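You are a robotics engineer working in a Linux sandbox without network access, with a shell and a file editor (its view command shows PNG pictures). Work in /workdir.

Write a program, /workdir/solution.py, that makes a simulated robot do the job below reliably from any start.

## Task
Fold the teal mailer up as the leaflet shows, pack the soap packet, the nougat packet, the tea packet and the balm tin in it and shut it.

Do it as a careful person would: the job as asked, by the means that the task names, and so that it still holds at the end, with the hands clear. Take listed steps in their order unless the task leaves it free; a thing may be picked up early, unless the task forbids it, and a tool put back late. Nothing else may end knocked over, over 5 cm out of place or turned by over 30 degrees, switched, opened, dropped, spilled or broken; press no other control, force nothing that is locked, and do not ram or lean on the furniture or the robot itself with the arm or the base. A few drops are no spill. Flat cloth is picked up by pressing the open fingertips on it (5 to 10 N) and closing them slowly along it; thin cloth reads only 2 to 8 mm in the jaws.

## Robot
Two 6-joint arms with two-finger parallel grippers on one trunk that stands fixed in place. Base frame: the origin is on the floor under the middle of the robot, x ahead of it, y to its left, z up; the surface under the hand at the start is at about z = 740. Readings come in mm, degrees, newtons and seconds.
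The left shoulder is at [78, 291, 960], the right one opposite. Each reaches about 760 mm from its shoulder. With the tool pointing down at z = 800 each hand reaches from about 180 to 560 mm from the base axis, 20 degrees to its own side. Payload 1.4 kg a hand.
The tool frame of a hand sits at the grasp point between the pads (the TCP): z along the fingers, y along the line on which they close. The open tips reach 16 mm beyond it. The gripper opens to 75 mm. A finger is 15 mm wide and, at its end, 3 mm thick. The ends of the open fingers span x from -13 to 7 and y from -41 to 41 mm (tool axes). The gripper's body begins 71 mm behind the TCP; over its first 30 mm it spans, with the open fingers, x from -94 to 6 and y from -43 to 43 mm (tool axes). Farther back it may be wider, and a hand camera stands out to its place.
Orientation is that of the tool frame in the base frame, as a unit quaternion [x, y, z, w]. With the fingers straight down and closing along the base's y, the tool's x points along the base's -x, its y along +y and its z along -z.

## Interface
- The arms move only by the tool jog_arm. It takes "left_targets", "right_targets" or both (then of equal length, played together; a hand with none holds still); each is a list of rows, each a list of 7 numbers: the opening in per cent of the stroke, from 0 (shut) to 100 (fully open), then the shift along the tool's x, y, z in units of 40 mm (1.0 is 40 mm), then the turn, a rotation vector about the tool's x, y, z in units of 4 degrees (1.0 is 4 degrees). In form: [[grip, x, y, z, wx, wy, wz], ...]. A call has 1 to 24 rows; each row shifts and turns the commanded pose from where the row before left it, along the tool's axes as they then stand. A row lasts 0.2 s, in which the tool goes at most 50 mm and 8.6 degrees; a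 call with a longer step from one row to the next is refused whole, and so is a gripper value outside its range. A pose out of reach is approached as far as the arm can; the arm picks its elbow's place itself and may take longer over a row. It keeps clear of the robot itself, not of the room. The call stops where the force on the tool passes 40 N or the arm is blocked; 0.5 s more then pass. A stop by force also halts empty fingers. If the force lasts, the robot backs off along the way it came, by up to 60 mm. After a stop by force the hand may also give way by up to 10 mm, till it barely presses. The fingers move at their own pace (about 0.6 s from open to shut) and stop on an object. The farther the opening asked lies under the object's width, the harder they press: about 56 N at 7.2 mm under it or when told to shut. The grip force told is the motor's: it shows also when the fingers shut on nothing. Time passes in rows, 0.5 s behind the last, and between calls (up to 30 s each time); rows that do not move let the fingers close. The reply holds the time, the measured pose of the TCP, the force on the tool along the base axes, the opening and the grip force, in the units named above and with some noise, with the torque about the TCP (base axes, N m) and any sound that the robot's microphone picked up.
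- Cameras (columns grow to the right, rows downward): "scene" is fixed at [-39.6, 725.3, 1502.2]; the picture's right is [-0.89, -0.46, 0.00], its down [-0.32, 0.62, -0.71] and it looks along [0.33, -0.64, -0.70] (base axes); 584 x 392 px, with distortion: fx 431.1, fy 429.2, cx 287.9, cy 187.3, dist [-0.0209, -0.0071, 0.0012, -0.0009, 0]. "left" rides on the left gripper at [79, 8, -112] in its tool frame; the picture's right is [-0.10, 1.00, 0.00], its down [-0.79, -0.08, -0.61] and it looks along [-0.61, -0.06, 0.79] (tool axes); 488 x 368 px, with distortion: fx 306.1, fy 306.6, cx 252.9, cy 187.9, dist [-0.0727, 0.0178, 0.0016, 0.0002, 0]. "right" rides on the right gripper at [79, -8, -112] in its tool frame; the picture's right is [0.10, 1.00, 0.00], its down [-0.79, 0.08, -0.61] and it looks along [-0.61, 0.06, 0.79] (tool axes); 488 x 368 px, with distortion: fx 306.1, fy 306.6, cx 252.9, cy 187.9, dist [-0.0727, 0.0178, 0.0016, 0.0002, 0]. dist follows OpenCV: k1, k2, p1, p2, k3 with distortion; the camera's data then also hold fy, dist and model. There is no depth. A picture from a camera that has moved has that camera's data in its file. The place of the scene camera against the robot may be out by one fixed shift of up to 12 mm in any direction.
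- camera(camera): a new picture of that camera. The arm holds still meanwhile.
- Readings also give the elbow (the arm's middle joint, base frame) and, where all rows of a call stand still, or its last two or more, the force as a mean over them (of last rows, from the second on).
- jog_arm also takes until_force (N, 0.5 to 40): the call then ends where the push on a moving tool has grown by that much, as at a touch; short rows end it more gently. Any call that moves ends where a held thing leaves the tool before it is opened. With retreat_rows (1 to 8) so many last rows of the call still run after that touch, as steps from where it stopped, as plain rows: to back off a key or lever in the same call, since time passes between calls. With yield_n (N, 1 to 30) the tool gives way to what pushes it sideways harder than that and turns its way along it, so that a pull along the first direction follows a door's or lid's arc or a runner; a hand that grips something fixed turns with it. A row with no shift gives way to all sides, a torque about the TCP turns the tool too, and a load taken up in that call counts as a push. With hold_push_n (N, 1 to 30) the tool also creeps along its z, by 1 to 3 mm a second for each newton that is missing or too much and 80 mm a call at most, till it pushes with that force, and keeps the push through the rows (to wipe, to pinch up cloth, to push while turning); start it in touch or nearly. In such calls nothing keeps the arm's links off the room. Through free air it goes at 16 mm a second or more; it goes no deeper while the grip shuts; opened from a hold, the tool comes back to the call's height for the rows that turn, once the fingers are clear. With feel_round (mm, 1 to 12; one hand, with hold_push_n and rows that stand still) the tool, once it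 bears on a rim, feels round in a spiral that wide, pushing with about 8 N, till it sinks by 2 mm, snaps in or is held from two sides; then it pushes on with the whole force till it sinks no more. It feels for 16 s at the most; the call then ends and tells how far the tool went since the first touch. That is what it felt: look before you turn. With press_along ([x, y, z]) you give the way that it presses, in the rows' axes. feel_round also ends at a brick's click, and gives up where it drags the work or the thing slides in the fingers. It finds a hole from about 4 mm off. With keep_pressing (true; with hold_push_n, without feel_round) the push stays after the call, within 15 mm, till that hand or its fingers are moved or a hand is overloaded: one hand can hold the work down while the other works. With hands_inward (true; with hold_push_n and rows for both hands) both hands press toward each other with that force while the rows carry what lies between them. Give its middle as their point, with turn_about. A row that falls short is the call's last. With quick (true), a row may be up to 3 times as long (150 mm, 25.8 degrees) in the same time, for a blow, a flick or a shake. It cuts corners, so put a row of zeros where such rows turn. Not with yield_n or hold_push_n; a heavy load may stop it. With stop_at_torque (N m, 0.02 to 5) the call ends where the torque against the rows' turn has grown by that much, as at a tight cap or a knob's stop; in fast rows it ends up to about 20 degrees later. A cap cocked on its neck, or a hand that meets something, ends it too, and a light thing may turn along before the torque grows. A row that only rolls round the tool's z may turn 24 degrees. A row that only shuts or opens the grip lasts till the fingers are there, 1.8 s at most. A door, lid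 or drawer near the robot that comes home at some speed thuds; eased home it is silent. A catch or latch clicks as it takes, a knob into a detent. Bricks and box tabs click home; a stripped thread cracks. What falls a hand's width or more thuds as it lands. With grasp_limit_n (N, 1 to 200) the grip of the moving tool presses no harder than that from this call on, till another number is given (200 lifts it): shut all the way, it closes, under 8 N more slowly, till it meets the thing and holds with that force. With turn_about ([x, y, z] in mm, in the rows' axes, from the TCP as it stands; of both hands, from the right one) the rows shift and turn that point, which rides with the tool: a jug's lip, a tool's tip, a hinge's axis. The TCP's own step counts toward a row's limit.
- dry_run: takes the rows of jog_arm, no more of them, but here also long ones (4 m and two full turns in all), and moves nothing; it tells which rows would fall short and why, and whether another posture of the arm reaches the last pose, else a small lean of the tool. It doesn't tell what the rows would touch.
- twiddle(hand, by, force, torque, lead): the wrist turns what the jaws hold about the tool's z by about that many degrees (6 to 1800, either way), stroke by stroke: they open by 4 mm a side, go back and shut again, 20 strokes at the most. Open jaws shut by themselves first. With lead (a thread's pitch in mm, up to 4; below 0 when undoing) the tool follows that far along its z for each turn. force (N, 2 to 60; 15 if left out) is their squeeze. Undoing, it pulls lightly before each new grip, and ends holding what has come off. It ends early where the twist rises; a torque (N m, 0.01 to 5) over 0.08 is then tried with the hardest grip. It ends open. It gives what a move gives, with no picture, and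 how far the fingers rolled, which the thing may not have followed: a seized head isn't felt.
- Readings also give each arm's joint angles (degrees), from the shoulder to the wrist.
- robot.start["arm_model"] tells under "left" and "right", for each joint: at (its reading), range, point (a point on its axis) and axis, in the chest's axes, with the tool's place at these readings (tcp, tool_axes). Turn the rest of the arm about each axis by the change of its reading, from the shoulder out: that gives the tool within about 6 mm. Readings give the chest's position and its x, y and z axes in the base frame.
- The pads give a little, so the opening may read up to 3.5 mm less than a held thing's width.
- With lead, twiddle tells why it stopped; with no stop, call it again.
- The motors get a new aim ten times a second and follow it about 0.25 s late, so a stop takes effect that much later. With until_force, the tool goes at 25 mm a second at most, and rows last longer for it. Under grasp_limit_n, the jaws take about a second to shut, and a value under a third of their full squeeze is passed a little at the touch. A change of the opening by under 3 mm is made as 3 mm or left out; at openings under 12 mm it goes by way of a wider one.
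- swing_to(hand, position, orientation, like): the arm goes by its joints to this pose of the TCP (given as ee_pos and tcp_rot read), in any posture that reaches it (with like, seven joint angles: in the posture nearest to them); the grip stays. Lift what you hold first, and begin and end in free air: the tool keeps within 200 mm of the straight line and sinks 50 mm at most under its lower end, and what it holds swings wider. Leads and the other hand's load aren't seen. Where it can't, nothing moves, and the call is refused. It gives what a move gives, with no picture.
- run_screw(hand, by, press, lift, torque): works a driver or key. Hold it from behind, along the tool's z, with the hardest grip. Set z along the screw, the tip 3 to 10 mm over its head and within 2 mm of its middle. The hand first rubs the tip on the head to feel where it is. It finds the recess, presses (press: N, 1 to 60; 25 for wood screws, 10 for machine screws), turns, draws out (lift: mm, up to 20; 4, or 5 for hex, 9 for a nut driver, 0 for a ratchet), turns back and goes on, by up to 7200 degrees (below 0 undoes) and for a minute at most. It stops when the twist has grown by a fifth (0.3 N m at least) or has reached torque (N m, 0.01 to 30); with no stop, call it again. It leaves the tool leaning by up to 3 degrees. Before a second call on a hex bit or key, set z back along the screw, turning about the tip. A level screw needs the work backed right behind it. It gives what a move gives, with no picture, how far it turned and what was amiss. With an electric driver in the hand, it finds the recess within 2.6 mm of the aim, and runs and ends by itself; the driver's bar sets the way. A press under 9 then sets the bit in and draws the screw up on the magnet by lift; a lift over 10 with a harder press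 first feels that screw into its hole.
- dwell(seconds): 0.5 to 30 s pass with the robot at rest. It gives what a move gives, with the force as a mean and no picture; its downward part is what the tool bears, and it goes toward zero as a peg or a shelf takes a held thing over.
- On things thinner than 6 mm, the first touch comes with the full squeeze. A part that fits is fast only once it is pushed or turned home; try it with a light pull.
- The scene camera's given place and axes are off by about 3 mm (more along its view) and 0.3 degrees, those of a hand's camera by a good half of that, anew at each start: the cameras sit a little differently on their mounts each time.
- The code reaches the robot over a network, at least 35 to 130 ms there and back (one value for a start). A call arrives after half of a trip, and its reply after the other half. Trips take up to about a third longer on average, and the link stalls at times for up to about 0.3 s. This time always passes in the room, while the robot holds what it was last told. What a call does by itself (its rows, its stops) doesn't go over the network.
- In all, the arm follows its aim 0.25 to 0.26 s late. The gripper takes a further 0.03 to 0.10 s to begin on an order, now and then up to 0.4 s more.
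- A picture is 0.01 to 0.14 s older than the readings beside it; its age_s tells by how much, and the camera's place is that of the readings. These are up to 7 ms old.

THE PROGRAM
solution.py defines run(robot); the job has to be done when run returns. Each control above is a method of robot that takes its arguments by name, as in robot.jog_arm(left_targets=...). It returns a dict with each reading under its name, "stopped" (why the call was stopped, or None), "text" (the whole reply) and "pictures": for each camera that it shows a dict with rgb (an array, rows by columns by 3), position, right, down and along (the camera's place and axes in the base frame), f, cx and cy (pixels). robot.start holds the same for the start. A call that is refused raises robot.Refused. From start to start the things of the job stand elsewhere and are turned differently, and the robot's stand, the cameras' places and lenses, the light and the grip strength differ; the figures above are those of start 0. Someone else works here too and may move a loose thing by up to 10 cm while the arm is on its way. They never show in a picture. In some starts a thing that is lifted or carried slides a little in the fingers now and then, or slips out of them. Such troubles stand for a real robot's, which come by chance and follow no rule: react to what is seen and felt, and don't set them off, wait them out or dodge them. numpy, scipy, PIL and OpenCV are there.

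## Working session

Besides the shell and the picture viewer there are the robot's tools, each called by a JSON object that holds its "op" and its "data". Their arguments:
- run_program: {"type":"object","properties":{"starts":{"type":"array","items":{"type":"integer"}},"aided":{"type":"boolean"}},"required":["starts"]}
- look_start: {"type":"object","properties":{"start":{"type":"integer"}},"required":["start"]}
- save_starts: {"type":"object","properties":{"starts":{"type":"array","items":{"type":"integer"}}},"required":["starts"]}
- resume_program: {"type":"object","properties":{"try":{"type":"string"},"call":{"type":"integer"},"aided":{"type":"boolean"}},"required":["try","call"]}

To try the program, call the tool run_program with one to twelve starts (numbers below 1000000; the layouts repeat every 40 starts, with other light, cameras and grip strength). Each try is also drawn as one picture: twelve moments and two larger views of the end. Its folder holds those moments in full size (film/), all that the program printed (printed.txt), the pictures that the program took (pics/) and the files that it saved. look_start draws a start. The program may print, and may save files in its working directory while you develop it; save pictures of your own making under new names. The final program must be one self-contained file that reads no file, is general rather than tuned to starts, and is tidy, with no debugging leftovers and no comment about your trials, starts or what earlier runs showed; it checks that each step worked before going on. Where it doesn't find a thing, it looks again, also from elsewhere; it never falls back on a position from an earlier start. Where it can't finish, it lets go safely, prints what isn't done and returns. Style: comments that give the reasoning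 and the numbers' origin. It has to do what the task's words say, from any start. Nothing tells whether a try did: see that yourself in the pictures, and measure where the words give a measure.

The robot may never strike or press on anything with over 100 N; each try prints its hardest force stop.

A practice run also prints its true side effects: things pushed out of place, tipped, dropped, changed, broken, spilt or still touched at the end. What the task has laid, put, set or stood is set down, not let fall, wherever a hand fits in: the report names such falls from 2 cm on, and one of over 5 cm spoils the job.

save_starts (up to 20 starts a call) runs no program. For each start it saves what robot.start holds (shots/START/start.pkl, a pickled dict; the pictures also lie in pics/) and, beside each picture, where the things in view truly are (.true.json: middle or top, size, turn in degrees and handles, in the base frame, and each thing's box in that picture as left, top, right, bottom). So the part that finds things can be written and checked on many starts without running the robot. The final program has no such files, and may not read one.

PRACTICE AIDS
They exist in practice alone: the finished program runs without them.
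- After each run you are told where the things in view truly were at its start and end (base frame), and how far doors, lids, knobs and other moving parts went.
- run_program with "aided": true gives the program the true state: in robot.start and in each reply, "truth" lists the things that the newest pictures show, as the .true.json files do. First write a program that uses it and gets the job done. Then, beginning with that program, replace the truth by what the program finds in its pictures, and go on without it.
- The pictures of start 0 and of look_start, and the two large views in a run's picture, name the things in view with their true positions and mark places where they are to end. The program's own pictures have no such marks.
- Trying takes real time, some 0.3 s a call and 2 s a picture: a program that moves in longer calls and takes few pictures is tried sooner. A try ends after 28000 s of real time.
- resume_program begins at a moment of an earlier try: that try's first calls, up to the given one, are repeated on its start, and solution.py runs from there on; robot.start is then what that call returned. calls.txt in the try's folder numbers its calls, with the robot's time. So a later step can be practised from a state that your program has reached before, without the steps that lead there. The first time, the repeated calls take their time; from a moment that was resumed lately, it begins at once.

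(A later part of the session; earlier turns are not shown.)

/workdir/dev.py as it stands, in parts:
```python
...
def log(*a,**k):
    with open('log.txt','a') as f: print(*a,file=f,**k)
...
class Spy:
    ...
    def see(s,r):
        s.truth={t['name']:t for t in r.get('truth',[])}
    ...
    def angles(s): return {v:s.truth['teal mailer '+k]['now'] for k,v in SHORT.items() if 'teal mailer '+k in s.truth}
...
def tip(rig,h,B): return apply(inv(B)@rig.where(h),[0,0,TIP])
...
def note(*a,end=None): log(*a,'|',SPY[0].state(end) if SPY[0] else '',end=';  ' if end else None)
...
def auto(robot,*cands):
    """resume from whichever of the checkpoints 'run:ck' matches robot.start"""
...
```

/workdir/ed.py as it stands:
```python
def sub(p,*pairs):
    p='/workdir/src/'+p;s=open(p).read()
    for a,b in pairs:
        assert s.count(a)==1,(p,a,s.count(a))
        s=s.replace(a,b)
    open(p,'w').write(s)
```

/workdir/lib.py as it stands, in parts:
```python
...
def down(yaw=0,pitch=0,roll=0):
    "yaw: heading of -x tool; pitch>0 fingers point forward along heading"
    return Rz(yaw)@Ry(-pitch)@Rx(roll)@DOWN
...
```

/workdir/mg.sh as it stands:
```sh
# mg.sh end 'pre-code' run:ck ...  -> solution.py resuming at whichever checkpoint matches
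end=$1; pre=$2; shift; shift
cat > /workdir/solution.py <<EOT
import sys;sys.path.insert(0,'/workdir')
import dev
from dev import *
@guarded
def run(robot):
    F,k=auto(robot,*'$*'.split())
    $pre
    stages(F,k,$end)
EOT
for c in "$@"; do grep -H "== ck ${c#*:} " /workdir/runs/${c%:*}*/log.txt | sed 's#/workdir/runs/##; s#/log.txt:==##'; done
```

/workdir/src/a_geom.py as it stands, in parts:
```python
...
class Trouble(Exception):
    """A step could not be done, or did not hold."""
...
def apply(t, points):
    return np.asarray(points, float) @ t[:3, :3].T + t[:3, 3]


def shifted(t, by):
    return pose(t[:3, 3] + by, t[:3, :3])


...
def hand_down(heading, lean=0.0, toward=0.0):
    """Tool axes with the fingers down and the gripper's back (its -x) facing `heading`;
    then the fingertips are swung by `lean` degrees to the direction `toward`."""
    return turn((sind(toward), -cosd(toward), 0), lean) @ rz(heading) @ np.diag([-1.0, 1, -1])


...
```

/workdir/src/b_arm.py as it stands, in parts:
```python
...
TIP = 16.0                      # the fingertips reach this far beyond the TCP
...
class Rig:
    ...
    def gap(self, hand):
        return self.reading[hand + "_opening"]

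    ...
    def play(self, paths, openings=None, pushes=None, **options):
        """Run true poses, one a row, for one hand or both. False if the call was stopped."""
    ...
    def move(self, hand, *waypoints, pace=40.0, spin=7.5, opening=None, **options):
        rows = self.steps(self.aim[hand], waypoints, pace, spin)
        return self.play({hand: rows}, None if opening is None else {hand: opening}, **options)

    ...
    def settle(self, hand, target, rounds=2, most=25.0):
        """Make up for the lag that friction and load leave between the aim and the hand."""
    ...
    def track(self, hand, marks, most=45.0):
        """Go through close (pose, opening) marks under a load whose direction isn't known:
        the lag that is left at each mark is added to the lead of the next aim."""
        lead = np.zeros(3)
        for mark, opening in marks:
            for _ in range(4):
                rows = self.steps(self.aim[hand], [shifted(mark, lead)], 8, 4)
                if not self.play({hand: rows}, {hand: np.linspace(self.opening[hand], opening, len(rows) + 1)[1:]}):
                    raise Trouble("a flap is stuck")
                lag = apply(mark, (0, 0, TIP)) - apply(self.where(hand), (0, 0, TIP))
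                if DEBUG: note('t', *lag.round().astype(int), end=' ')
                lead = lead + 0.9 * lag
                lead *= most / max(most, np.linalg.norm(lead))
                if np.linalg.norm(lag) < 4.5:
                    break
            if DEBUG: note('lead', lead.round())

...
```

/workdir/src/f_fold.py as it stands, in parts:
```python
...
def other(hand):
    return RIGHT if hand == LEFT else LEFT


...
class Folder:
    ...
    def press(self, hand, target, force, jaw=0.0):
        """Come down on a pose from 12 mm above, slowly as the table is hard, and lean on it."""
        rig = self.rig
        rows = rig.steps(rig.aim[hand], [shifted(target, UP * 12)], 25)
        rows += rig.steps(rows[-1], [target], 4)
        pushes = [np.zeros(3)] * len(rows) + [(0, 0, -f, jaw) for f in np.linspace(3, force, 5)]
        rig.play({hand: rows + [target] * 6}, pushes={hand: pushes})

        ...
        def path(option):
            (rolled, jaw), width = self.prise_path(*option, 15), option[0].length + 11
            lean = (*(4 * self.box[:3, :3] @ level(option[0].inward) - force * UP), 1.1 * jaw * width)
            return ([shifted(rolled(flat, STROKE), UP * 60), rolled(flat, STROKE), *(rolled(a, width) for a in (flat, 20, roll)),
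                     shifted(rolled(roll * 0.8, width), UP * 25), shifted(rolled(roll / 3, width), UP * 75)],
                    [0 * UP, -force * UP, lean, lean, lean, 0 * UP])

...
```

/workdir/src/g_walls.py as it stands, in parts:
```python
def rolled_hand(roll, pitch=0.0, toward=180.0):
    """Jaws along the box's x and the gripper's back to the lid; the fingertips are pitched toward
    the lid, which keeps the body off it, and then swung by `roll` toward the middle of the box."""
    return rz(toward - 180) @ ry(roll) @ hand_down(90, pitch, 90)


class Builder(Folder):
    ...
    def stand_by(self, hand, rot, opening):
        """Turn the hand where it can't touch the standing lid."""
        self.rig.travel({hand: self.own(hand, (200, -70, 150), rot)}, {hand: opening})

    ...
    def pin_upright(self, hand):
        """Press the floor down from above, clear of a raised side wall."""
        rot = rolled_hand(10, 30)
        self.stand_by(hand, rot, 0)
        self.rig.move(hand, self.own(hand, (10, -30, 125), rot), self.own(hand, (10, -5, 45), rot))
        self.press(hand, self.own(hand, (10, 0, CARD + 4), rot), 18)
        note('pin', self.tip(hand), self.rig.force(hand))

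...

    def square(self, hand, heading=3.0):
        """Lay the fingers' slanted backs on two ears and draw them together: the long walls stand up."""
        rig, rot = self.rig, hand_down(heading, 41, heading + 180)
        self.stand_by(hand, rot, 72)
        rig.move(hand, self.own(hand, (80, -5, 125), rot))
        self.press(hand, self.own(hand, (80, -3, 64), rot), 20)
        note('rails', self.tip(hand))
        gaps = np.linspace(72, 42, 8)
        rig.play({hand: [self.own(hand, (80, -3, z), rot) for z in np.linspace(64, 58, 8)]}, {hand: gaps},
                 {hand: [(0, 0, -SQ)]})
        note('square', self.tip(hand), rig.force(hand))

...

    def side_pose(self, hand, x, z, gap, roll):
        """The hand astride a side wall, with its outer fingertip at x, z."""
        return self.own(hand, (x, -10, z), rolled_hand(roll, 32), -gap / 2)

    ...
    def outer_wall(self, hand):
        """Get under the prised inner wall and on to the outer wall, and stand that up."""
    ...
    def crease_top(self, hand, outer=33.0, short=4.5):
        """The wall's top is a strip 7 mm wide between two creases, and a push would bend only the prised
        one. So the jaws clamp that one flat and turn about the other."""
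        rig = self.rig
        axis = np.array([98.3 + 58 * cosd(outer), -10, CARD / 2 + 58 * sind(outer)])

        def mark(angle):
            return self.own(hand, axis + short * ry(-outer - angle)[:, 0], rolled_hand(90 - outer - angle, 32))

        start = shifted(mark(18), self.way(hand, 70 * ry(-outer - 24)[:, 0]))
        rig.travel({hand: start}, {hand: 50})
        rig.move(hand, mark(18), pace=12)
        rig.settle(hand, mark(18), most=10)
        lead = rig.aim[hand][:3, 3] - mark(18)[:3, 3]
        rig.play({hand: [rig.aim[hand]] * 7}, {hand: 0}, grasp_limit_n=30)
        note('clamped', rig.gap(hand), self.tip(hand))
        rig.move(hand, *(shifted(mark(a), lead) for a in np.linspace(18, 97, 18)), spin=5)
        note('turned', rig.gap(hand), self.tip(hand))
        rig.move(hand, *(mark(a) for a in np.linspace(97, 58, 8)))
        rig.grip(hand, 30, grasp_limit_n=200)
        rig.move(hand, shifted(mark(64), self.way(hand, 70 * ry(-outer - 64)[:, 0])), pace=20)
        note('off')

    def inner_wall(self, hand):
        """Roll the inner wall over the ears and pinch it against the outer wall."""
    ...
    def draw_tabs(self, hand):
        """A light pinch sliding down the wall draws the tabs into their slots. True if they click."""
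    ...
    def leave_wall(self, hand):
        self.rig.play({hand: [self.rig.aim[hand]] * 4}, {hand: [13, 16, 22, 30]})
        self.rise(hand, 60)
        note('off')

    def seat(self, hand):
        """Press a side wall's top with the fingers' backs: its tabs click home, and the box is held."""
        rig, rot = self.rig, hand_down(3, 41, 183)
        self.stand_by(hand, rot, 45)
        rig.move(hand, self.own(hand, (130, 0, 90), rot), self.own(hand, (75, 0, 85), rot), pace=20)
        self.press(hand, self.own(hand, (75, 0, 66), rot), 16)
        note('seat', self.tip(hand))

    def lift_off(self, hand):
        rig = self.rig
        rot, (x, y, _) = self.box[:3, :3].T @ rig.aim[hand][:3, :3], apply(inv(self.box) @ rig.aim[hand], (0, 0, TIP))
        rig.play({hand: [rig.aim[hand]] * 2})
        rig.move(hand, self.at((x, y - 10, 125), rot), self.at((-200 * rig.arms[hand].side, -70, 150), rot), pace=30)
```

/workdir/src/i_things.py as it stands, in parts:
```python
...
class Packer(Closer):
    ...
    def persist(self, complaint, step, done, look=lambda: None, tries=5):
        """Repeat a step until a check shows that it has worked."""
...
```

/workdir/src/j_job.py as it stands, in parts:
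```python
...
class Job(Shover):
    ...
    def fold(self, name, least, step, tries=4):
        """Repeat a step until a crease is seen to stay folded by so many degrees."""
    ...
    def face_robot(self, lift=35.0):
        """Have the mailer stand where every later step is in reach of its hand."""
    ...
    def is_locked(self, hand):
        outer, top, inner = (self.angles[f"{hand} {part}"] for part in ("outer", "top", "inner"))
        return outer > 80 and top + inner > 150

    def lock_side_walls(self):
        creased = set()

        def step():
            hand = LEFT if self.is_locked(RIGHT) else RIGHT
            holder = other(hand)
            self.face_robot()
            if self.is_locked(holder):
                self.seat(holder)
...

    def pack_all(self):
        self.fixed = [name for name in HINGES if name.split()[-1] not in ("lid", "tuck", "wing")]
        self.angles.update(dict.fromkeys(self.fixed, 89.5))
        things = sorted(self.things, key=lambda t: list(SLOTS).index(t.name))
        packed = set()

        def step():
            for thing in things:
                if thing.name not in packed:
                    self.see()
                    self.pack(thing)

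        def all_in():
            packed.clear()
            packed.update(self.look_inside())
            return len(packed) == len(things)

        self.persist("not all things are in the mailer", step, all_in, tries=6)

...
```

```bash
cd /workdir && grep -v "^off | #[0-9]* $" runs/108*/log.txt | grep -v "^    \[101\|^again\|left the tool" | sed -n '/^SEE/,$p' | cut -c1-140 | head -64; grep -B2 -A2 "limit at" runs/108*/log.txt | cut -c1-200
```

```text
SEE [451.  -5.] -89.7 err -2 -9 -0.5 lfe~78 lt~5 li~13 ro~91 rt~100 ri~90 0.92 | #623 T=13 lfe=63 rt=86 ri=93
seat [81.6 -2.  56.5] | #626 F=90 B=91 rt=88
ears in [-46.5   2.2  34. ] | #631 lfe=135
spread [-44.8   1.9  34.5] | #632 B=89 lfe=80 lbe=41 lo=5 rt=89 ri=91
    [234.  14.   0.  54.] [-234.  -11.   15.] 0.0 | #636 
    [206.   5.   0.  54.] [-207.   -9.    7.] 0.0 | #637 
    [ 82.9 102.4   0.   54. ] [-85. -11. 102.] 0.0 | #639 rt=94 ri=86 tilt=2
    [190.  70.   0.  54.] [-189.  -10.   71.] 0.0 | #640 li=35
clamped 0.0 [-149.9  -10.3   34.5] | #644 li=32 tilt=0
turned 0.0 [-144.8  -11.6   36. ] | #645 
    [175.  33.  36.  54.] [-175.  -10.   35.] 35.9 | #650 lbe=50
down [-100.5   -9.6   18.3] | #659 lfe=82
pinched 0 1.9 [-92.1  -8.7  17.9] | #660 lfe=90 y=2
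slid [-93.4 -11.8  10.8] 3.0 | #664 
slid [-94.4 -12.2   9.7] 3.0 | #669 
slid [-94.3 -12.1  10.5] 3.0 | #674 
slid [-94.5 -12.9  10.4] 3.0 | #679 lo=6
slid [-94.6 -12.2  10.8] 3.0 | #684 
off | #687 lfe=80
seat [-85.   -4.2  47.9] | #690 
SEE [454.  -5.] -90.1 err -0 -9 -0.7 lfe~90 lo~0 lt~-3 li~40 ro~91 rt~100 ri~90 0.92 | #705 T=15
seat [81.  -3.2 56.2] | #708 F=91
ears in [-47.    0.5  34. ] | #713 B=90 lfe=135 lbe=143 lo=11
spread [-43.7  -0.6  35.7] | #714 F=90 B=88 lfe=81 lbe=160
off | #715 lbe=92
    [234.  14.   0.  54.] [-235.  -11.   14.] 0.0 | #718 
    [206.   5.   0.  54.] [-207.  -10.    7.] 0.0 | #719 
    [ 82.9 102.4   0.   54. ] [-86. -12. 102.] 0.0 | #721 lfe=88 lo=72 lt=6 li=52
    [190.  70.   0.  54.] [-190.  -12.   70.] 0.0 | #722 lfe=81 lo=29 lt=1 li=35
    [175.  33.  36.  54.] [-175.  -10.   37.] 35.9 | #724 lo=21
   #738 stopped: stopped in row 1 (left hand): the force on the tool passed its limit at 84 N (the readings are from after the stop); the co
TROUBLE a flap is stuck | #740 F=88 lfe=86 lo=54 li=13 x=464 y=-30 yaw=-87
SEE [461. -55.] -86.5 err -2 -13 -1.3 lt~0 li~19 ro~91 rt~97 ri~90 0.89 | #757 li=16 y=-42 yaw=-85
gripped 2.2 | #761 T=6 lo=48 x=462 tilt=2
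carried | #764 T=4 x=440 y=13 yaw=-89
put | #767 T=10 x=443 tilt=0
SEE [442.   4.] -89.8 err -1 -10 -0.9  0.89 | #777 
seat [82.5 -2.7 56.6] | #780 
ears in [-46.4   3.6  35.5] | #785 lfe=84 lbe=146 lo=41
spread [-44.4   2.1  36.4] | #786 lbe=162
    [234.  14.   0.  54.] [-233.  -13.   13.] 0.0 | #790 
    [206.   5.   0.  54.] [-207.  -10.    6.] 0.0 | #791 
    [ 82.9 102.4   0.   54. ] [-86. -10. 103.] 0.0 | #793 lfe=89 lbe=96 lo=87 lt=3 li=26
    [190.  70.   0.  54.] [-190.  -10.   72.] 0.0 | #794 lfe=85 lo=49 lt=1 li=18
    [175.  33.  36.  54.] [-175.   -9.   36.] 35.9 | #796 
down [-100.   -10.9   17.2] | #810 lfe=90 lbe=90 lo=90 lt=19 li=137
pinched 0 8.1 [-94.8 -10.6  18.5] | #811 lt=56 li=123
slid [-95.4 -12.3  12.7] 9.2 | #815 lt=60 li=119 tilt=0
slid [-95.5 -11.3  14.1] 9.2 | #820 lt=60 li=119
slid [-95.6 -11.7  11.8] 9.2 | #825 lt=60 li=119
slid [-96.  -11.7  11.9] 9.2 | #830 lt=60 li=119
slid [-95.8 -11.2  14.4] 9.2 | #835 lt=60 li=119
off | #838 lfe=87 lo=59 lt=34 li=78
seat [-78.6  -1.7  57.7] | #841 lo=49 li=88
SEE [440.   6.] -88.9 err -1 -9 -0.5 lo~47 lt~85 li~26 ro~91 rt~100 ri~90 0.91 | #856 T=14 lbe=92 li=77
seat [81.9 -1.9 56.6] | #859 
ears in [-88.9  -1.1  58.1] | #862 lfe=107 lbe=109 lo=91 lt=58 li=60 y=13
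spread [-90.8  13.5  59.8] | #863 lt=60
off | #864 lid=-2 lt=37 li=65
    [234.  14.   0.  54.] [-235.  -13.   14.] 0.0 | #867 lo=52
    [206.   5.   0.  54.] [-208.  -11.    6.] 0.0 | #868 
    [ 82.9 102.4   0.   54. ] [-85. -12. 102.] 0.0 | #870 lfe=86 lbe=96
    [190.  70.   0.  54.] [-190.  -12.   70.] 0.0 | #871 
    [175.  33.  36.  54.] [-176.  -11.   36.] 35.9 | #873 
    [190.  70.   0.  54.] [-190.  -12.   70.] 0.0 | #722 lfe=81 lo=29 lt=1 li=35
    [175.  33.  36.  54.] [-175.  -10.   37.] 35.9 | #724 lo=21
   #738 stopped: stopped in row 1 (left hand): the force on the tool passed its limit at 84 N (the readings are from after the stop); the commanded pose is now the measured one
TROUBLE a flap is stuck | #740 F=88 lfe=86 lo=54 li=13 x=464 y=-30 yaw=-87
SEE [461. -55.] -86.5 err -2 -13 -1.3 lt~0 li~19 ro~91 rt~97 ri~90 0.89 | #757 li=16 y=-42 yaw=-85
```

```bash
cd /workdir && grep -v "^off | #[0-9]* $" runs/108*/log.txt | grep -v "left the tool" | sed -n '4,/^SEE/p' | cut -c1-120
```

```text
square [-99.7  -3.3  35.4] [-2.3  3.4 28.6] | #555 F=89 B=92 lfe=63 rfe=82 lbe=61 rbe=87 lo=2 lt=-1 li=18 ro=29
clamped 2.6 [148.6 -11.1  36.7] | #562 lfe=61 lbe=59 rt=20 ri=1
turned 2.6 [139.7 -10.9  39. ] | #563 rfe=84 lo=1 ro=38 rt=90
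off | #566 lfe=60 lbe=57 ro=31 rt=46 ri=10
    [175.  33.  36.  54.] [175.  -8.  35.] 35.5 | #568 
down [ 98.2 -13.5  18.3] | #585 lfe=55 rfe=90 lbe=47 rbe=90 ro=89 rt=98 ri=62 x=454
pinched 0 8.5 [96.6 -9.5 20. ] | #586 rt=70 ri=111
    [101.5  30.   13.    0. ] [100.  -9.  23.] 11.8 | #587 lo=4 ri=108 tilt=4
again 8.9 | #588 ri=109 y=9
slid [ 96.4 -13.3   8. ] 9.2 | #590 lbe=45 lo=2 rt=73 ri=107 tilt=0
@lean 47 15 [-104.7    4.9   40.2] [-2.1  3.2 14.4] | #592 lfe=49 lbe=37
    [101.5  30.   13.    0. ] [103. -12.  25.] 13.3 | #593 ri=105
again 8.5 | #594 y=7 tilt=2
slid [ 96.6 -12.7  12.6] 9.6 | #596 rt=77 ri=104 tilt=0
@lean 52 10 [-103.3    6.3   42.3] [0.2 4.4 9.4] | #598 lfe=46 lbe=32
    [101.5  30.   13.    0. ] [104. -10.  26.] 12.6 | #599 
again 8.5 | #600 
   #602 heard: click, click
slid [ 99.8 -10.7  12.1] 9.6 | #602 rt=80 ri=101 y=5
seat [79.7 -1.5 56.3] | #608 rt=85 ri=95
SEE [451.  -5.] -89.7 err -2 -9 -0.5 lfe~78 lt~5 li~13 ro~91 rt~100 ri~90 0.92 | #623 T=13 lfe=63 rt=86 ri=93
```

```bash
cd /workdir && cat > solution.py <<'E'
import sys;sys.path.insert(0,'/workdir')
import dev
from dev import *
@guarded
def run(robot):
    F,k=auto(robot,'105_start17:9');rig=F.rig;h=LEFT
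    def st(w):
        a=rig.robot.angles();log(w,F.tip(h).round(),*['%s=%.1f'%(k,a.get(k,-1)) for k in('F','B','lfe','lbe','lo')])
    F.pin_upright(RIGHT)
    rot=hand_down(3,41,183);F.stand_by(h,rot,72);rig.move(h,F.own(h,(80,-5,125),rot))
    for f,x,roll in((22,72,0),(25,72,0),(22,72,-1.5),(22,80,0)):
        R=rx(roll)@rot
        rig.move(h,F.own(h,(80,-5,90),R),opening=72);st('up %s'%((f,x,roll),))
        F.press(h,F.own(h,(80,-3,64),R),20);st('rails')
        rig.play({h:[F.own(h,p,R) for p in np.linspace((80,-3,64),(x,-3,58),8)]},{h:np.linspace(72,42,8)},{h:[-f*UP]});st('closed')
        for g in(45.5,49):
            rig.play({h:[rig.aim[h]]*3},{h:g},{h:[-f*UP]});st('open %s'%g)
        rig.play({h:[rig.aim[h]]*2})
E
```

```text
(no output)
```

{"op": "resume_program", "data": {"try": "105_start17", "call": 545, "aided": true}}

```text
start 17: the program ran to its end; ended at 898 s after 29 calls; force stops 0; side effects: welcome mailer is still touched; picture: runs/109_start17/film.png
truly, at the start (base frame, mm): teal mailer middle [342.0, -65.0, 741.0], turned 116.0 degrees; soap packet middle [339.0, 262.0, 751.0], turned -24.0 degrees; teal mailer inside top [338.0, -67.0, 743.0], turned 116.0 degrees; nougat packet middle [424.0, 199.0, 750.0], turned -179.0 degrees; tea packet middle [214.0, -395.0, 751.0], turned 169.0 degrees; balm tin middle [321.0, -385.0, 751.0], turned -153.0 degrees; teal mailer right outer wall middle [285.0, 49.0, 741.0], turned to -0.0 degrees (shut 90.0, open 0.0); teal mailer right wall top middle [271.0, 78.0, 741.0], turned to 0.0 degrees (shut 90.0, open 0.0); teal mailer right back ear middle [213.0, 5.0, 741.0], turned to 0.0 degrees (shut 90.0, open 0.0); teal mailer right inner wall middle [257.0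, 107.0, 741.0], turned to 0.0 degrees (shut 90.0, open 0.0); teal mailer left inner wall middle [426.0, -237.0, 741.0], turned to 0.0 degrees (shut 90.0, open 0.0); teal mailer right front ear middle [364.0, 79.0, 741.0], turned to -0.0 degrees (shut 90.0, open 0.0); teal mailer left wall top middle [412.0, -209.0, 741.0], turned to 0.0 degrees (shut 90.0, open 0.0); teal mailer left back ear middle [319.0, -210.0, 741.0], turned to 0.0 degrees (shut 90.0, open 0.0); teal mailer left outer wall middle [398.0, -180.0, 741.0], turned to -0.0 degrees (shut 90.0, open 0.0); teal mailer back wall middle [265.0, -103.0, 741.0], turned to -0.0 degrees (shut 90.0, open 0.0)
truly, at the end (base frame, mm): teal mailer middle [451.0, 10.0, 741.0], turned -89.0 degrees; teal mailer inside top [455.0, 11.0, 743.0], turned -89.0 degrees; tea packet middle [266.0, -419.0, 751.0], turned 169.0 degrees; balm tin middle [391.0, -457.0, 751.0], turned -152.0 degrees; teal mailer left front ear middle [414.0, 114.0, 772.0], turned to 69.4 degrees (shut 90.0, open 0.0); teal mailer front wall middle [392.0, 10.0, 770.0], turned to 83.3 degrees (shut 90.0, open 0.0); teal mailer left back ear middle [487.0, 114.0, 772.0], turned to 70.1 degrees (shut 90.0, open 0.0); teal mailer back wall middle [511.0, 11.0, 770.0], turned to 83.1 degrees (shut 90.0, open 0.0); teal mailer left outer wall middle [450.0, 137.0, 747.0], turned to 11.2 degrees (shut 90.0, open 0.0); teal mailer right front ear middle [417.0, -89.0, 772.0], turned to 79.4 degrees (shut 90.0, open 0.0); teal mailer left lid wing middle [520.0, 120.0, 854.0], turned to 0.1 degrees (shut 90.0, open 0.0); teal mailer left wall top middle [449.0, 169.0, 753.0], turned to 0.9 degrees (shut 90.0, open 0.0); teal mailer right back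 ear middle [489.0, -91.0, 772.0], turned to 74.0 degrees (shut 90.0, open 0.0); teal mailer left inner wall middle [449.0, 196.0, 770.0], turned to 21.1 degrees (shut 90.0, open 0.0); teal mailer right outer wall middle [453.0, -113.0, 756.0], turned to 28.7 degrees (shut 90.0, open 0.0); teal mailer lid middle [522.0, 11.0, 854.0], turned to -0.2 degrees (shut 90.0, open 0.0)
truly, parts that move: teal mailer right outer wall turns from 90 (shut) to 0 (open) degrees: -0 at the start, -0 to 38.6 on the way, 28.7 at the end; teal mailer right wall top turns from 90 (shut) to 0 (open) degrees: 0 at the start, 0 to 1.4 on the way, 1.4 at the end; teal mailer right back ear turns from 90 (shut) to 0 (open) degrees: 0 at the start, 0 to 79.1 on the way, 74 at the end; teal mailer right inner wall turns from 90 (shut) to 0 (open) degrees: 0 at the start, 0 to 21.8 on the way, 21.8 at the end; teal mailer left inner wall turns from 90 (shut) to 0 (open) degrees: 0 at the start, 0 to 22 on the way, 21.1 at the end; teal mailer right front ear turns from 90 (shut) to 0 (open) degrees: -0 at the start, -0 to 87.6 on the way, 79.4 at the end; teal mailer left wall top turns from 90 (shut) to 0 (open) degrees: 0 at the start, 0 to 1.4 on the way, 0.9 at the end; teal mailer left back ear turns from 90 (shut) to 0 (open) degrees: 0 at the start, 0 to 73.7 on the way, 70.1 at the end
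```

```bash
cd /workdir; cut -c1-110 runs/109*/log.txt
```

```text
resumed 105_start17 9
pin [13.9 -6.2  0.9] [ 0.3  0.4 15.5] | #548 F=76 B=73 lfe=79 rfe=79 lbe=74 rbe=74 lo=38 ro=39 ri=22 x=452 y=1
up (22, 72, 0) [-78.  -7.  93.] F=76.2 B=73.2 lfe=79.1 lbe=73.7 lo=38.2
rails [-92.  -1.  52.] F=80.5 B=73.4 lfe=75.3 lbe=73.5 lo=17.3
closed [-94.  -1.  43.] F=92.2 B=87.1 lfe=72.2 lbe=70.2 lo=1.4
open 45.5 [-93.  -1.  44.] F=90.1 B=84.6 lfe=72.6 lbe=70.7 lo=9.0
open 49 [-93.  -0.  46.] F=88.5 B=82.8 lfe=73.1 lbe=71.2 lo=13.9
up (25, 72, 0) [-78.  -9.  86.] F=83.3 B=81.9 lfe=79.1 lbe=72.6 lo=15.1
rails [-86.  -9.  49.] F=83.1 B=81.9 lfe=77.6 lbe=72.6 lo=15.1
closed [-86. -16.  44.] F=92.4 B=82.4 lfe=75.4 lbe=72.3 lo=0.4
open 45.5 [-86. -14.  44.] F=92.4 B=82.4 lfe=75.4 lbe=72.3 lo=0.3
open 49 [-86. -13.  44.] F=92.4 B=82.4 lfe=75.3 lbe=72.3 lo=0.4
up (22, 72, -1.5) [-77.  -8.  88.] F=83.3 B=82.4 lfe=75.8 lbe=72.3 lo=11.9
rails [-86. -10.  49.] F=82.3 B=83.8 lfe=74.8 lbe=71.4 lo=11.9
closed [-86. -16.  45.] F=92.4 B=83.1 lfe=71.8 lbe=70.4 lo=0.4
open 45.5 [-86. -14.  45.] F=92.4 B=83.1 lfe=71.9 lbe=70.4 lo=0.4
open 49 [-86. -12.  45.] F=92.4 B=83.1 lfe=71.7 lbe=70.4 lo=0.4
up (22, 80, 0) [-75.  -5.  90.] F=83.3 B=83.1 lfe=72.6 lbe=70.4 lo=11.2
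rails [-85.  -8.  49.] F=83.6 B=83.1 lfe=70.4 lbe=70.2 lo=11.2
closed [-87. -15.  46.] F=91.2 B=83.1 lfe=69.1 lbe=70.1 lo=4.1
open 45.5 [-86. -14.  46.] F=91.1 B=83.1 lfe=69.3 lbe=70.1 lo=4.4
open 49 [-86. -13.  46.] F=90.9 B=83.1 lfe=69.2 lbe=70.1 lo=5.1
wall 73
```

```bash
cd /workdir && cat src/e_model.py; cat > solution.py <<'E'
import sys;sys.path.insert(0,'/workdir')
import dev
from dev import *
@guarded
def run(robot):
    F,k=auto(robot,'105_start17:9');rig=F.rig;h=LEFT
    def st(w):
        a=rig.robot.angles();log(w,F.tip(h).round(),*['%s=%.1f'%(k,a.get(k,-1)) for k in('F','B','lfe','lbe')])
    F.pin_upright(RIGHT)
    rot=hand_down(3,41,183);F.stand_by(h,rot,72);rig.move(h,F.own(h,(80,-5,125),rot))
    for f,y,g0,g1 in((25,1,75,44),(25,1,75,50),(25,5,75,50),(25,-3,75,50),(25,1,75,44)):
        R=rot
        rig.move(h,F.own(h,(80,y,78),R),opening=g0);rig.settle(h,F.own(h,(80,y,78),R),most=10);st('up %s'%((f,y,g0,g1),))
        F.press(h,shifted(rig.aim[h],UP*-14),20);st('rails')
        rig.play({h:[shifted(rig.aim[h],F.way(h,p)) for p in np.linspace((0,0,0),(-8,0,-6),8)]},{h:np.linspace(g0,g1,8)},{h:[-f*UP]});st('closed')
        rig.play({h:[rig.aim[h]]*3},{h:g1+3.5},{h:[-f*UP]});st('open')
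        rig.play({h:[rig.aim[h]]*2})
E
```

```text
# ------------------------------------------------------- the jointed mailer

def mirrored(polygon):
    return [(-x, y) for x, y in polygon[::-1]]


def whole(half):
    return half + mirrored([p for p in half if p[0]])


def build_panels():
    """Each panel: its parent, a point of its crease, the direction from it to its parent,
    and its anticlockwise outline on the flat blank."""
    panels = {
        "floor": (None, (0, 0), 0, whole([(98.3, -56.4), (98.3, 56.4)])),
        "front": ("floor", (0, -56.4), 90, whole([(0, -104.5), (7, -107.5), (10.5, -114.6), (95, -114.6), (95, -56.4)])),
        "back": ("floor", (0, 56.4), -90, whole([(95, 56.4), (95, 114.6)])),
        "lid": ("back", (0, 114.6), -90, whole([(87.2, 114.6), (87.2, 224.3)])),
        "tuck": ("lid", (0, 224.3), -90,
                 whole([(81.9, 224.3), (81.9, 256), (78.6, 266.4), (72, 272.6), (62, 275.8)]))}
    ear = [(95, 60), (146.5, 60), (146.5, 97.6), (122, 110.5), (95, 112.5)]
    right = {
        "front ear": ("front", 95, [(x, -y) for x, y in ear[::-1]]),
        "back ear": ("back", 95, ear),
        "outer": ("floor", 98.3, [(98.3, -57.9), (156.3, -57.9), (156.3, 57.9), (98.3, 57.9)]),
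        "top": ("outer", 156.3, [(156.3, -57.9), (163, -54), (163, 54), (156.3, 57.9)]),
        "inner": ("top", 163, [(163, -54), (218.8, -50.9), (218.8, 50.9), (163, 54)]),
        "wing": ("lid", 87.2, [(87.2, 117), (99.5, 120.8), (112, 130), (125.5, 147.6), (135, 164.2),
                               (135, 200.4), (87.2, 216.6)])}
    for name, (parent, x, outline) in right.items():
        for side, sign in ((LEFT, -1), (RIGHT, 1)):
            panels[f"{side} {name}"] = (f"{side} {parent}" if parent in right else parent, (sign * x, 0),
                                        90 + 90 * sign, outline if sign > 0 else mirrored(outline))
    return {name: (parent, np.array([*at, CARD / 2]), inward, np.array(outline, float))
            for name, (parent, at, inward, outline) in panels.items()}


PANELS = build_panels()


def panel_poses(angles):
    """For each panel, the motion that takes it from the flat blank to its folded place."""
    poses = {}
    for name, (parent, at, inward, _) in PANELS.items():
        rot = turn((-sind(inward), cosd(inward), 0), angles.get(name, 0.0))
        poses[name] = poses.get(parent, np.eye(4)) @ pose(at - rot @ at, rot)
    return poses


SLABS = {name: np.array([(x, y, z) for x, y in panel[3] for z in (0, CARD)]) for name, panel in PANELS.items()}
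HINGES = list(PANELS)[1:]
# The walls and the lid meet other panels at a right angle; the flaps can fold farther.
FARTHEST = [91 if name.split()[-1] in ("front", "back", "outer", "lid") else 130 for name in HINGES]


def flat_pose(x, y, yaw):
    return pose((x, y, TABLE), rz(yaw))


class Sheets(Silhouette):
    """Card is teal on its faces but brown on its cut edges, so only the face toward a camera counts."""

    def covers(self, x):
        slabs = self.solids_of(x)
        return [view.cover([s[int((view.place[:3, 3] - s[0]) @ (s[1] - s[0]) > 0)::2] for s in slabs])
                for view in self.views]


def fit_mailer(views, box, expected, doubtful=(), fixed=()):
    """The mailer's pose and its creases' angles from its silhouette, and how well that agrees with the
    pictures. Doubtful creases are searched over their whole range; an angle that makes no difference
    to the silhouette stays as expected."""
    def solids_of(x):
        place = flat_pose(*x[:3])
        return [apply(place @ motion, SLABS[name]) for name, motion in panel_poses(dict(zip(HINGES, x[3:]))).items()]

    def cost(x):
        # A degree off the expected angle has to gain 2 pixels.
        return 2.0 * np.abs(x - prior)[3:].sum() + 100 * np.abs(x[3:] - x[3:].clip(-3, FARTHEST)).sum()

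    fit = Sheets(views, [np.clip((v.cool - 0.02) / 0.07, -1, 1) for v in views], solids_of)
    prior = np.r_[box[:2, 3], yaw_of(box), [expected.get(name, 0.0) for name in HINGES]]
    whole_body = np.r_[4, 4, 1.5, np.zeros(len(HINGES))]
    x, _ = fit.climb(prior, whole_body, (8, 3, 1))
    for name in list(doubtful) * 2:
        trials = np.tile(x, (14, 1))
        trials[1:, 3 + HINGES.index(name)] = np.arange(0, 130, 10)
        x = max(trials, key=lambda t: fit.score(t) - cost(t))
        x, _ = fit.climb(x, whole_body, (1,))
    x, _ = fit.climb(x, np.r_[2, 2, 0.6, [3.0 * (name not in fixed) for name in HINGES]], (2, 1, 0.4), cost)
    return flat_pose(*x[:3]), dict(zip(HINGES, x[3:])), fit.agreement(x)[0]
```

{"op": "resume_program", "data": {"try": "105_start17", "call": 545, "aided": true}}

```text
start 17: the program ran to its end; ended at 913 s after 40 calls; force stops 0; side effects: welcome mailer is still touched; picture: runs/110_start17/film.png
truly, at the start (base frame, mm): teal mailer middle [342.0, -65.0, 741.0], turned 116.0 degrees; soap packet middle [339.0, 262.0, 751.0], turned -24.0 degrees; teal mailer inside top [338.0, -67.0, 743.0], turned 116.0 degrees; nougat packet middle [424.0, 199.0, 750.0], turned -179.0 degrees; tea packet middle [214.0, -395.0, 751.0], turned 169.0 degrees; balm tin middle [321.0, -385.0, 751.0], turned -153.0 degrees; teal mailer right outer wall middle [285.0, 49.0, 741.0], turned to -0.0 degrees (shut 90.0, open 0.0); teal mailer right wall top middle [271.0, 78.0, 741.0], turned to 0.0 degrees (shut 90.0, open 0.0); teal mailer right back ear middle [213.0, 5.0, 741.0], turned to 0.0 degrees (shut 90.0, open 0.0); teal mailer right inner wall middle [257.0, 107.0, 741.0], turned to 0.0 degrees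 (shut 90.0, open 0.0); teal mailer left inner wall middle [426.0, -237.0, 741.0], turned to 0.0 degrees (shut 90.0, open 0.0); teal mailer right front ear middle [364.0, 79.0, 741.0], turned to -0.0 degrees (shut 90.0, open 0.0); teal mailer left wall top middle [412.0, -209.0, 741.0], turned to 0.0 degrees (shut 90.0, open 0.0); teal mailer left back ear middle [319.0, -210.0, 741.0], turned to 0.0 degrees (shut 90.0, open 0.0); teal mailer left outer wall middle [398.0, -180.0, 741.0], turned to -0.0 degrees (shut 90.0, open 0.0); teal mailer back wall middle [265.0, -103.0, 741.0], turned to -0.0 degrees (shut 90.0, open 0.0)
truly, at the end (base frame, mm): teal mailer middle [451.0, 11.0, 741.0], turned -89.0 degrees; teal mailer inside top [455.0, 11.0, 743.0], turned -89.0 degrees; tea packet middle [266.0, -419.0, 751.0], turned 169.0 degrees; balm tin middle [391.0, -457.0, 751.0], turned -152.0 degrees; teal mailer front wall middle [392.0, 10.0, 770.0], turned to 83.3 degrees (shut 90.0, open 0.0); teal mailer left front ear middle [415.0, 111.0, 772.0], turned to 75.1 degrees (shut 90.0, open 0.0); teal mailer left back ear middle [488.0, 117.0, 772.0], turned to 62.3 degrees (shut 90.0, open 0.0); teal mailer back wall middle [512.0, 11.0, 770.0], turned to 83.0 degrees (shut 90.0, open 0.0); teal mailer left outer wall middle [450.0, 137.0, 747.0], turned to 11.6 degrees (shut 90.0, open 0.0); teal mailer left lid wing middle [522.0, 120.0, 854.0], turned to -1.4 degrees (shut 90.0, open 0.0); teal mailer right front ear middle [417.0, -90.0, 772.0], turned to 77.7 degrees (shut 90.0, open 0.0); teal mailer left wall top middle [450.0, 169.0, 754.0], turned to -0.1 degrees (shut 90.0, open 0.0); teal mailer right back ear middle [489.0, -91.0, 772.0], turned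 to 73.1 degrees (shut 90.0, open 0.0); teal mailer left inner wall middle [450.0, 197.0, 769.0], turned to 18.6 degrees (shut 90.0, open 0.0); teal mailer right outer wall middle [453.0, -116.0, 747.0], turned to 11.8 degrees (shut 90.0, open 0.0); teal mailer lid middle [522.0, 11.0, 854.0], turned to -0.6 degrees (shut 90.0, open 0.0)
truly, parts that move: teal mailer right outer wall turns from 90 (shut) to 0 (open) degrees: -0 at the start, -0 to 38.6 on the way, 11.8 at the end; teal mailer right wall top turns from 90 (shut) to 0 (open) degrees: 0 at the start, 0 to 1.4 on the way, 1.4 at the end; teal mailer right back ear turns from 90 (shut) to 0 (open) degrees: 0 at the start, 0 to 74 on the way, 73.1 at the end; teal mailer right inner wall turns from 90 (shut) to 0 (open) degrees: 0 at the start, 0 to 21.8 on the way, 21.8 at the end; teal mailer left inner wall turns from 90 (shut) to 0 (open) degrees: 0 at the start, 0 to 40.7 on the way, 18.6 at the end; teal mailer right front ear turns from 90 (shut) to 0 (open) degrees: -0 at the start, -0 to 80.5 on the way, 77.7 at the end; teal mailer left wall top turns from 90 (shut) to 0 (open) degrees: 0 at the start, -0.4 to 7.5 on the way, -0.1 at the end; teal mailer left back ear turns from 90 (shut) to 0 (open) degrees: 0 at the start, 0 to 73.7 on the way, 62.3 at the end
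```

```bash
cd /workdir; cut -c1-110 runs/110*/log.txt | grep -v stopped
```

```text
resumed 105_start17 9
pin [13.4 -5.9  0.9] [ 0.7  0.6 14.5] | #548 F=76 B=73 lfe=79 rfe=79 lbe=74 rbe=74 lo=38 ro=39 ri=22 x=452 y=1
up (25, 1, 75, 44) [-82.  -0.  77.] F=76.2 B=73.2 lfe=79.1 lbe=73.7
rails [-88.  -1.  52.] F=76.3 B=73.8 lfe=78.9 lbe=73.2
closed [-89.  -3.  43.] F=91.1 B=87.5 lfe=77.5 lbe=69.4
open [-89.  -3.  44.] F=89.5 B=86.0 lfe=77.7 lbe=69.7
up (25, 1, 75, 50) [-81.   0.  78.] F=83.3 B=83.0 lfe=79.1 lbe=72.1
rails [-88.  -4.  50.] F=83.3 B=83.5 lfe=79.1 lbe=71.1
closed [-89.  -9.  45.] F=91.9 B=83.0 lfe=77.4 lbe=68.0
open [-89.  -8.  45.] F=91.9 B=83.0 lfe=77.4 lbe=68.0
up (25, 5, 75, 50) [-79.   5.  79.] F=83.3 B=83.0 lfe=78.8 lbe=68.0
rails [-88.   4.  50.] F=86.6 B=80.1 lfe=77.3 lbe=67.8
closed [-88.  -3.  44.] F=92.5 B=92.6 lfe=75.9 lbe=64.3
open [-88.  -3.  45.] F=91.3 B=91.5 lfe=76.0 lbe=64.6
up (25, -3, 75, 50) [-80.  -4.  78.] F=83.3 B=82.9 lfe=76.3 lbe=65.9
rails [-89. -12.  49.] F=80.6 B=82.9 lfe=75.0 lbe=65.9
closed [-90. -16.  45.] F=91.8 B=82.9 lfe=72.7 lbe=65.9
open [-90. -14.  45.] F=91.6 B=82.9 lfe=72.6 lbe=65.9
up (25, 1, 75, 44) [-80.   3.  80.] F=83.3 B=82.9 lfe=74.5 lbe=65.9
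rails [-86.  -2.  50.] F=83.3 B=82.9 lfe=74.2 lbe=65.7
closed [-87. -10.  44.] F=92.5 B=83.0 lfe=72.3 lbe=62.3
open [-87.  -9.  44.] F=92.5 B=83.0 lfe=72.2 lbe=62.3
wall 93
```

```bash
cd /workdir && python - <<'E'
s=open('solution.py').read()
s=s.replace("for f,y,g0,g1 in((25,1,75,44),(25,1,75,50),(25,5,75,50),(25,-3,75,50),(25,1,75,44)):","for f,y,g0,g1,x in((22,2,75,44,60),(22,2,75,44,60),(22,-3,75,44,60),(22,7,75,44,60),(22,-3,75,44,48),(18,2,75,44,48)):").replace("(80,y,78)","(x,y,78)").replace("g1),))","g1,x),))").replace("(-8,0,-6)","(-3,0,-6)").replace("'lbe')","'lbe','ro')")
open('solution.py','w').write(s)
E
```

```text
(no output)
```

{"op": "resume_program", "data": {"try": "105_start17", "call": 545, "aided": true}}

```text
start 17: the program ran to its end; ended at 923 s after 47 calls; force stops 1, the hardest at 40 N; side effects: none; picture: runs/111_start17/film.png
truly, at the start (base frame, mm): teal mailer middle [342.0, -65.0, 741.0], turned 116.0 degrees; soap packet middle [339.0, 262.0, 751.0], turned -24.0 degrees; teal mailer inside top [338.0, -67.0, 743.0], turned 116.0 degrees; nougat packet middle [424.0, 199.0, 750.0], turned -179.0 degrees; tea packet middle [214.0, -395.0, 751.0], turned 169.0 degrees; balm tin middle [321.0, -385.0, 751.0], turned -153.0 degrees; teal mailer right outer wall middle [285.0, 49.0, 741.0], turned to -0.0 degrees (shut 90.0, open 0.0); teal mailer right wall top middle [271.0, 78.0, 741.0], turned to 0.0 degrees (shut 90.0, open 0.0); teal mailer right back ear middle [213.0, 5.0, 741.0], turned to 0.0 degrees (shut 90.0, open 0.0); teal mailer right inner wall middle [257.0, 107.0, 741.0], turned to 0.0 degrees (shut 90.0, open 0.0); teal mailer left inner wall middle [426.0, -237.0, 741.0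], turned to 0.0 degrees (shut 90.0, open 0.0); teal mailer right front ear middle [364.0, 79.0, 741.0], turned to -0.0 degrees (shut 90.0, open 0.0); teal mailer left wall top middle [412.0, -209.0, 741.0], turned to 0.0 degrees (shut 90.0, open 0.0); teal mailer left back ear middle [319.0, -210.0, 741.0], turned to 0.0 degrees (shut 90.0, open 0.0); teal mailer left outer wall middle [398.0, -180.0, 741.0], turned to -0.0 degrees (shut 90.0, open 0.0); teal mailer back wall middle [265.0, -103.0, 741.0], turned to -0.0 degrees (shut 90.0, open 0.0)
truly, at the end (base frame, mm): teal mailer middle [434.0, -4.0, 741.0], turned -79.0 degrees; teal mailer inside top [438.0, -4.0, 743.0], turned -79.0 degrees; tea packet middle [266.0, -419.0, 751.0], turned 169.0 degrees; balm tin middle [391.0, -457.0, 751.0], turned -152.0 degrees; teal mailer back wall middle [504.0, 9.0, 767.0], turned to 60.5 degrees (shut 90.0, open 0.0); teal mailer front wall middle [374.0, -16.0, 770.0], turned to 79.8 degrees (shut 90.0, open 0.0); teal mailer left back ear middle [482.0, 126.0, 765.0], turned to -2.7 degrees (shut 90.0, open 0.0); teal mailer left lid wing middle [525.0, 123.0, 840.0], turned to -0.2 degrees (shut 90.0, open 0.0); teal mailer left front ear middle [374.0, 95.0, 772.0], turned to 56.7 degrees (shut 90.0, open 0.0); teal mailer left outer wall middle [411.0, 121.0, 744.0], turned to 5.2 degrees (shut 90.0, open 0.0); teal mailer lid middle [545.0, 16.0, 840.0], turned to -0.2 degrees (shut 90.0, open 0.0); teal mailer right back ear middle [502.0, -96.0, 777.0], turned to 73.8 degrees (shut 90.0, open 0.0); teal mailer right front ear middle [416.0, -109.0, 773.0], turned to 79.3 degrees (shut 90.0, open 0.0); teal mailer left wall top middle [405.0, 152.0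, 747.0], turned to -1.5 degrees (shut 90.0, open 0.0); teal mailer right outer wall middle [457.0, -126.0, 757.0], turned to 31.4 degrees (shut 90.0, open 0.0); teal mailer left inner wall middle [400.0, 182.0, 758.0], turned to 17.4 degrees (shut 90.0, open 0.0)
truly, parts that move: teal mailer right outer wall turns from 90 (shut) to 0 (open) degrees: -0 at the start, -0 to 38.6 on the way, 31.4 at the end; teal mailer right wall top turns from 90 (shut) to 0 (open) degrees: 0 at the start, 0 to 1.4 on the way, 1.4 at the end; teal mailer right back ear turns from 90 (shut) to 0 (open) degrees: 0 at the start, 0 to 74 on the way, 73.8 at the end; teal mailer right inner wall turns from 90 (shut) to 0 (open) degrees: 0 at the start, 0 to 21.8 on the way, 21.8 at the end; teal mailer left inner wall turns from 90 (shut) to 0 (open) degrees: 0 at the start, 0 to 50 on the way, 17.4 at the end; teal mailer right front ear turns from 90 (shut) to 0 (open) degrees: -0 at the start, -0 to 87.8 on the way, 79.3 at the end; teal mailer left wall top turns from 90 (shut) to 0 (open) degrees: 0 at the start, -1.5 to 11.1 on the way, -1.5 at the end; teal mailer left back ear turns from 90 (shut) to 0 (open) degrees: 0 at the start, -8.6 to 73.7 on the way, -2.7 at the end
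```

```bash
cd /workdir && cut -c1-110 runs/111*/log.txt | grep -v stopped | tail -n +3
```

```text
up (22, 2, 75, 44, 60) [-55.   2.  75.] F=76.2 B=73.2 lfe=79.1 lbe=73.7 ro=38.6
rails [-65.  13.  44.] F=88.6 B=63.5 lfe=73.8 lbe=65.9 ro=35.6
closed [-93.  21.  -0.] F=92.4 B=61.4 lfe=62.0 lbe=4.4 ro=33.9
open [-94.  21.  -1.] F=92.1 B=61.4 lfe=61.1 lbe=1.9 ro=33.9
up (22, 2, 75, 44, 60) [-60.   1.  78.] F=67.7 B=62.1 lfe=76.0 lbe=24.4 ro=34.0
rails [-83.  13.  35.] F=92.4 B=62.1 lfe=54.7 lbe=22.6 ro=32.7
closed [-87.   8.  25.] F=92.5 B=62.1 lfe=57.1 lbe=24.4 ro=32.7
open [-87.   9.  26.] F=92.4 B=62.2 lfe=56.9 lbe=24.1 ro=32.7
up (22, -3, 75, 44, 60) [-60.  -4.  78.] F=83.3 B=62.2 lfe=63.4 lbe=24.4 ro=32.7
rails [-69.  -6.  44.] F=87.6 B=62.2 lfe=60.4 lbe=24.4 ro=32.0
closed [-70. -16.  41.] F=92.4 B=62.2 lfe=59.8 lbe=24.4 ro=31.9
open [-70. -15.  41.] F=92.4 B=62.2 lfe=59.8 lbe=24.4 ro=31.9
up (22, 7, 75, 44, 60) [-61.   9.  81.] F=83.3 B=62.2 lfe=63.4 lbe=24.4 ro=31.9
rails [-78.   7.  38.] F=92.4 B=62.2 lfe=49.5 lbe=24.4 ro=31.6
closed [-96.   4.   3.] F=79.4 B=62.4 lfe=44.7 lbe=19.7 ro=31.6
open [-100.    2.   -2.] F=77.6 B=62.6 lfe=43.3 lbe=17.8 ro=31.6
up (22, -3, 75, 44, 48) [-47.  -4.  78.] F=72.1 B=62.9 lfe=62.7 lbe=2.0 ro=31.6
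rails [-79. -22.   3.] F=80.6 B=61.9 lfe=32.3 lbe=-8.5 ro=31.4
closed [-80. -14.  -0.] F=78.6 B=62.1 lfe=56.6 lbe=-4.6 ro=31.4
open [-80. -15.   0.] F=78.6 B=62.1 lfe=56.7 lbe=-4.7 ro=31.4
up (18, 2, 75, 44, 48) [-48.   3.  78.] F=78.6 B=62.2 lfe=56.7 lbe=-3.0 ro=31.4
rails [-83. -20.   3.] F=80.4 B=58.7 lfe=36.3 lbe=-8.6 ro=31.4
closed [-80. -14.   2.] F=79.8 B=59.8 lfe=56.6 lbe=-4.3 ro=31.4
open [-80. -14.   2.] F=79.8 B=59.8 lfe=56.7 lbe=-4.4 ro=31.4
wall 104
```

```bash
cd /workdir && python - <<'E'
from ed import sub
import re
s=open('src/g_walls.py').read()
a=s.index('    def square(');b=s.index('    def side_pose(')
s=s[:a]+'''    def square(self, hand):
        """Lay the fingers' slanted backs on two ears and draw them together: the long walls stand up.
        A side wall's top lies down only with them at 84 to 91 degrees, as an ear's tip or shoulder is in
        its way otherwise. So they are drawn up to their stop at 92, and let out again by 2 mm each."""
        rig, rot, force = self.rig, hand_down(3, 41, 183), -25 * UP
        self.stand_by(hand, rot, 73)
        rig.move(hand, self.own(hand, (80, -5, 125), rot))
        for y in (-1, 5, 8):
            above = self.own(hand, (80, y, 78), rot)
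            rig.move(hand, above, opening=73)
            rig.settle(hand, above, most=10)
            self.press(hand, shifted(rig.aim[hand], UP * -14), 20)
            note('rails', self.tip(hand))
            rows = [shifted(rig.aim[hand], self.way(hand, by)) for by in np.linspace((0, 0, 0), (-8, 0, -6), 8)]
            rig.play({hand: rows}, {hand: np.linspace(73, 43, 8)}, {hand: [force]})
            note('square', self.tip(hand))
            # If the rear finger has slipped down its ear's taper, the hand ends 9 mm or more to the front.
            if self.tip(hand)[1] > -7.5:
                break
        rig.play({hand: rows[-1:] * 3}, {hand: 47.5}, {hand: [force]})
        note('eased', self.tip(hand))

    def free_outer(self, hand):
        """Bend both ears far in: once the long walls stand, ears that gape hold the outer wall down."""
        rig, rot = self.rig, hand_down(178, 36, 178)
        self.stand_by(hand, rot, 62)
        rig.move(hand, self.own(hand, (150, 0, 115), rot), self.own(hand, (148, 0, 46), rot), pace=20)
        rig.move(hand, self.own(hand, (126, 0, 41), rot), pace=6)
        rig.play({hand: [rig.aim[hand]] * 3}, {hand: [52, 43, 34]})
        inside = self.own(hand, (48, 0, 33), rot)
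        rig.move(hand, self.own(hand, (105, 0, 36), rot), inside, pace=6)
        rig.settle(hand, inside, most=10)
        note('ears in', self.tip(hand))
        rig.play({hand: [rig.aim[hand]] * 16}, {hand: [42, 50, 58, 66]})
        note('spread', self.tip(hand))
        rig.move(hand, self.own(hand, (55, 0, 80), rot), self.own(hand, (100, -20, 140), rot), pace=10)
        note('off')

'''+s[b:]
open('src/g_walls.py','w').write(s)
sub('g_walls.py',('''        note('clamped', rig.gap(hand), self.tip(hand))
''','''        note('clamped', rig.gap(hand), self.tip(hand))
        if rig.gap(hand) < CARD / 2:
            raise Trouble("the jaws missed a side wall")
'''))
sub('b_arm.py',('''                lead *= most / max(most, np.linalg.norm(lead))
''','''                lead *= most / max(most, np.linalg.norm(lead))
                # Should the flap slip away, the hand must not strike the table.
                lead[2] = max(lead[2], TABLE - 6 - apply(mark, (0, 0, TIP))[2])
'''),('''        for mark, opening in marks:
            for _ in range(4):
''','''        for mark, opening in marks:
            for _ in range(4):
                # Should the flap slip away, the hand must not strike the table.
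                lead[2] = max(lead[2], TABLE - 6 - apply(mark, (0, 0, TIP))[2])
'''))
s=open('src/b_arm.py').read()
t='''                # Should the flap slip away, the hand must not strike the table.
                lead[2] = max(lead[2], TABLE - 6 - apply(mark, (0, 0, TIP))[2])
'''
i=s.rindex(t);s=s[:i]+s[i+len(t):];open('src/b_arm.py','w').write(s)
s=open('src/j_job.py').read()
a=s.index('    def lock_side_walls(');b=s.index('    def pack_all(')
s=s[:a]+'''    def stand_left_wall_again(self):
        """Pressing on the left ears, while the right wall is locked, lays the left wall down."""
        self.face_robot()
        self.seat(RIGHT)
        self.free_outer(LEFT)
        self.stand_by(LEFT, rolled_hand(54, 32), 27)
        self.outer_wall(LEFT)
        self.stand_by(LEFT, rolled_hand(54, 32), 0)
        self.lift_off(RIGHT)

    def lock_side_walls(self):
        creased = set()

        def step():
            hand = LEFT if self.is_locked(RIGHT) else RIGHT
            self.face_robot()
            if hand == RIGHT:
                self.pin_upright(RIGHT)
                self.square(LEFT)
                self.lift_off(RIGHT)
            else:
                self.fold("left outer", 25, self.stand_left_wall_again)
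                self.seat(RIGHT)
            if hand not in creased:
                self.crease_top(hand)
                creased.add(hand)
            self.inner_wall(hand)
            if DEBUG_SKIP and DEBUG_SKIP.pop(): self.leave_wall(hand); self.lift_off(other(hand)); self.lift_off(hand); return
            for _ in range(5):
                if self.draw_tabs(hand):
                    break
            self.leave_wall(hand)
            self.seat(hand)
            self.lift_off(other(hand))
            self.lift_off(hand)
            self.angles.update({f"{hand} {part}": 90.0 for part in ("outer", "top", "inner", "front ear", "back ear")},
                               front=90.0, back=90.0)

        self.persist("the side walls won't lock", step, lambda: all(map(self.is_locked, HANDS)),
                     lambda: self.see(*(f"{h} {part}" for h in HANDS for part in ("outer", "top", "inner"))), tries=5)

'''+s[b:]
open('src/j_job.py','w').write(s)
E
sed -i 's/^SQ=22/DEBUG_SKIP=[]/' dev.py
sh mg.sh 10 "dev.DEBUG_SKIP=[1]" 105_start17:9
```

```text
105_start17 ck 9 at call 545 t=846
```

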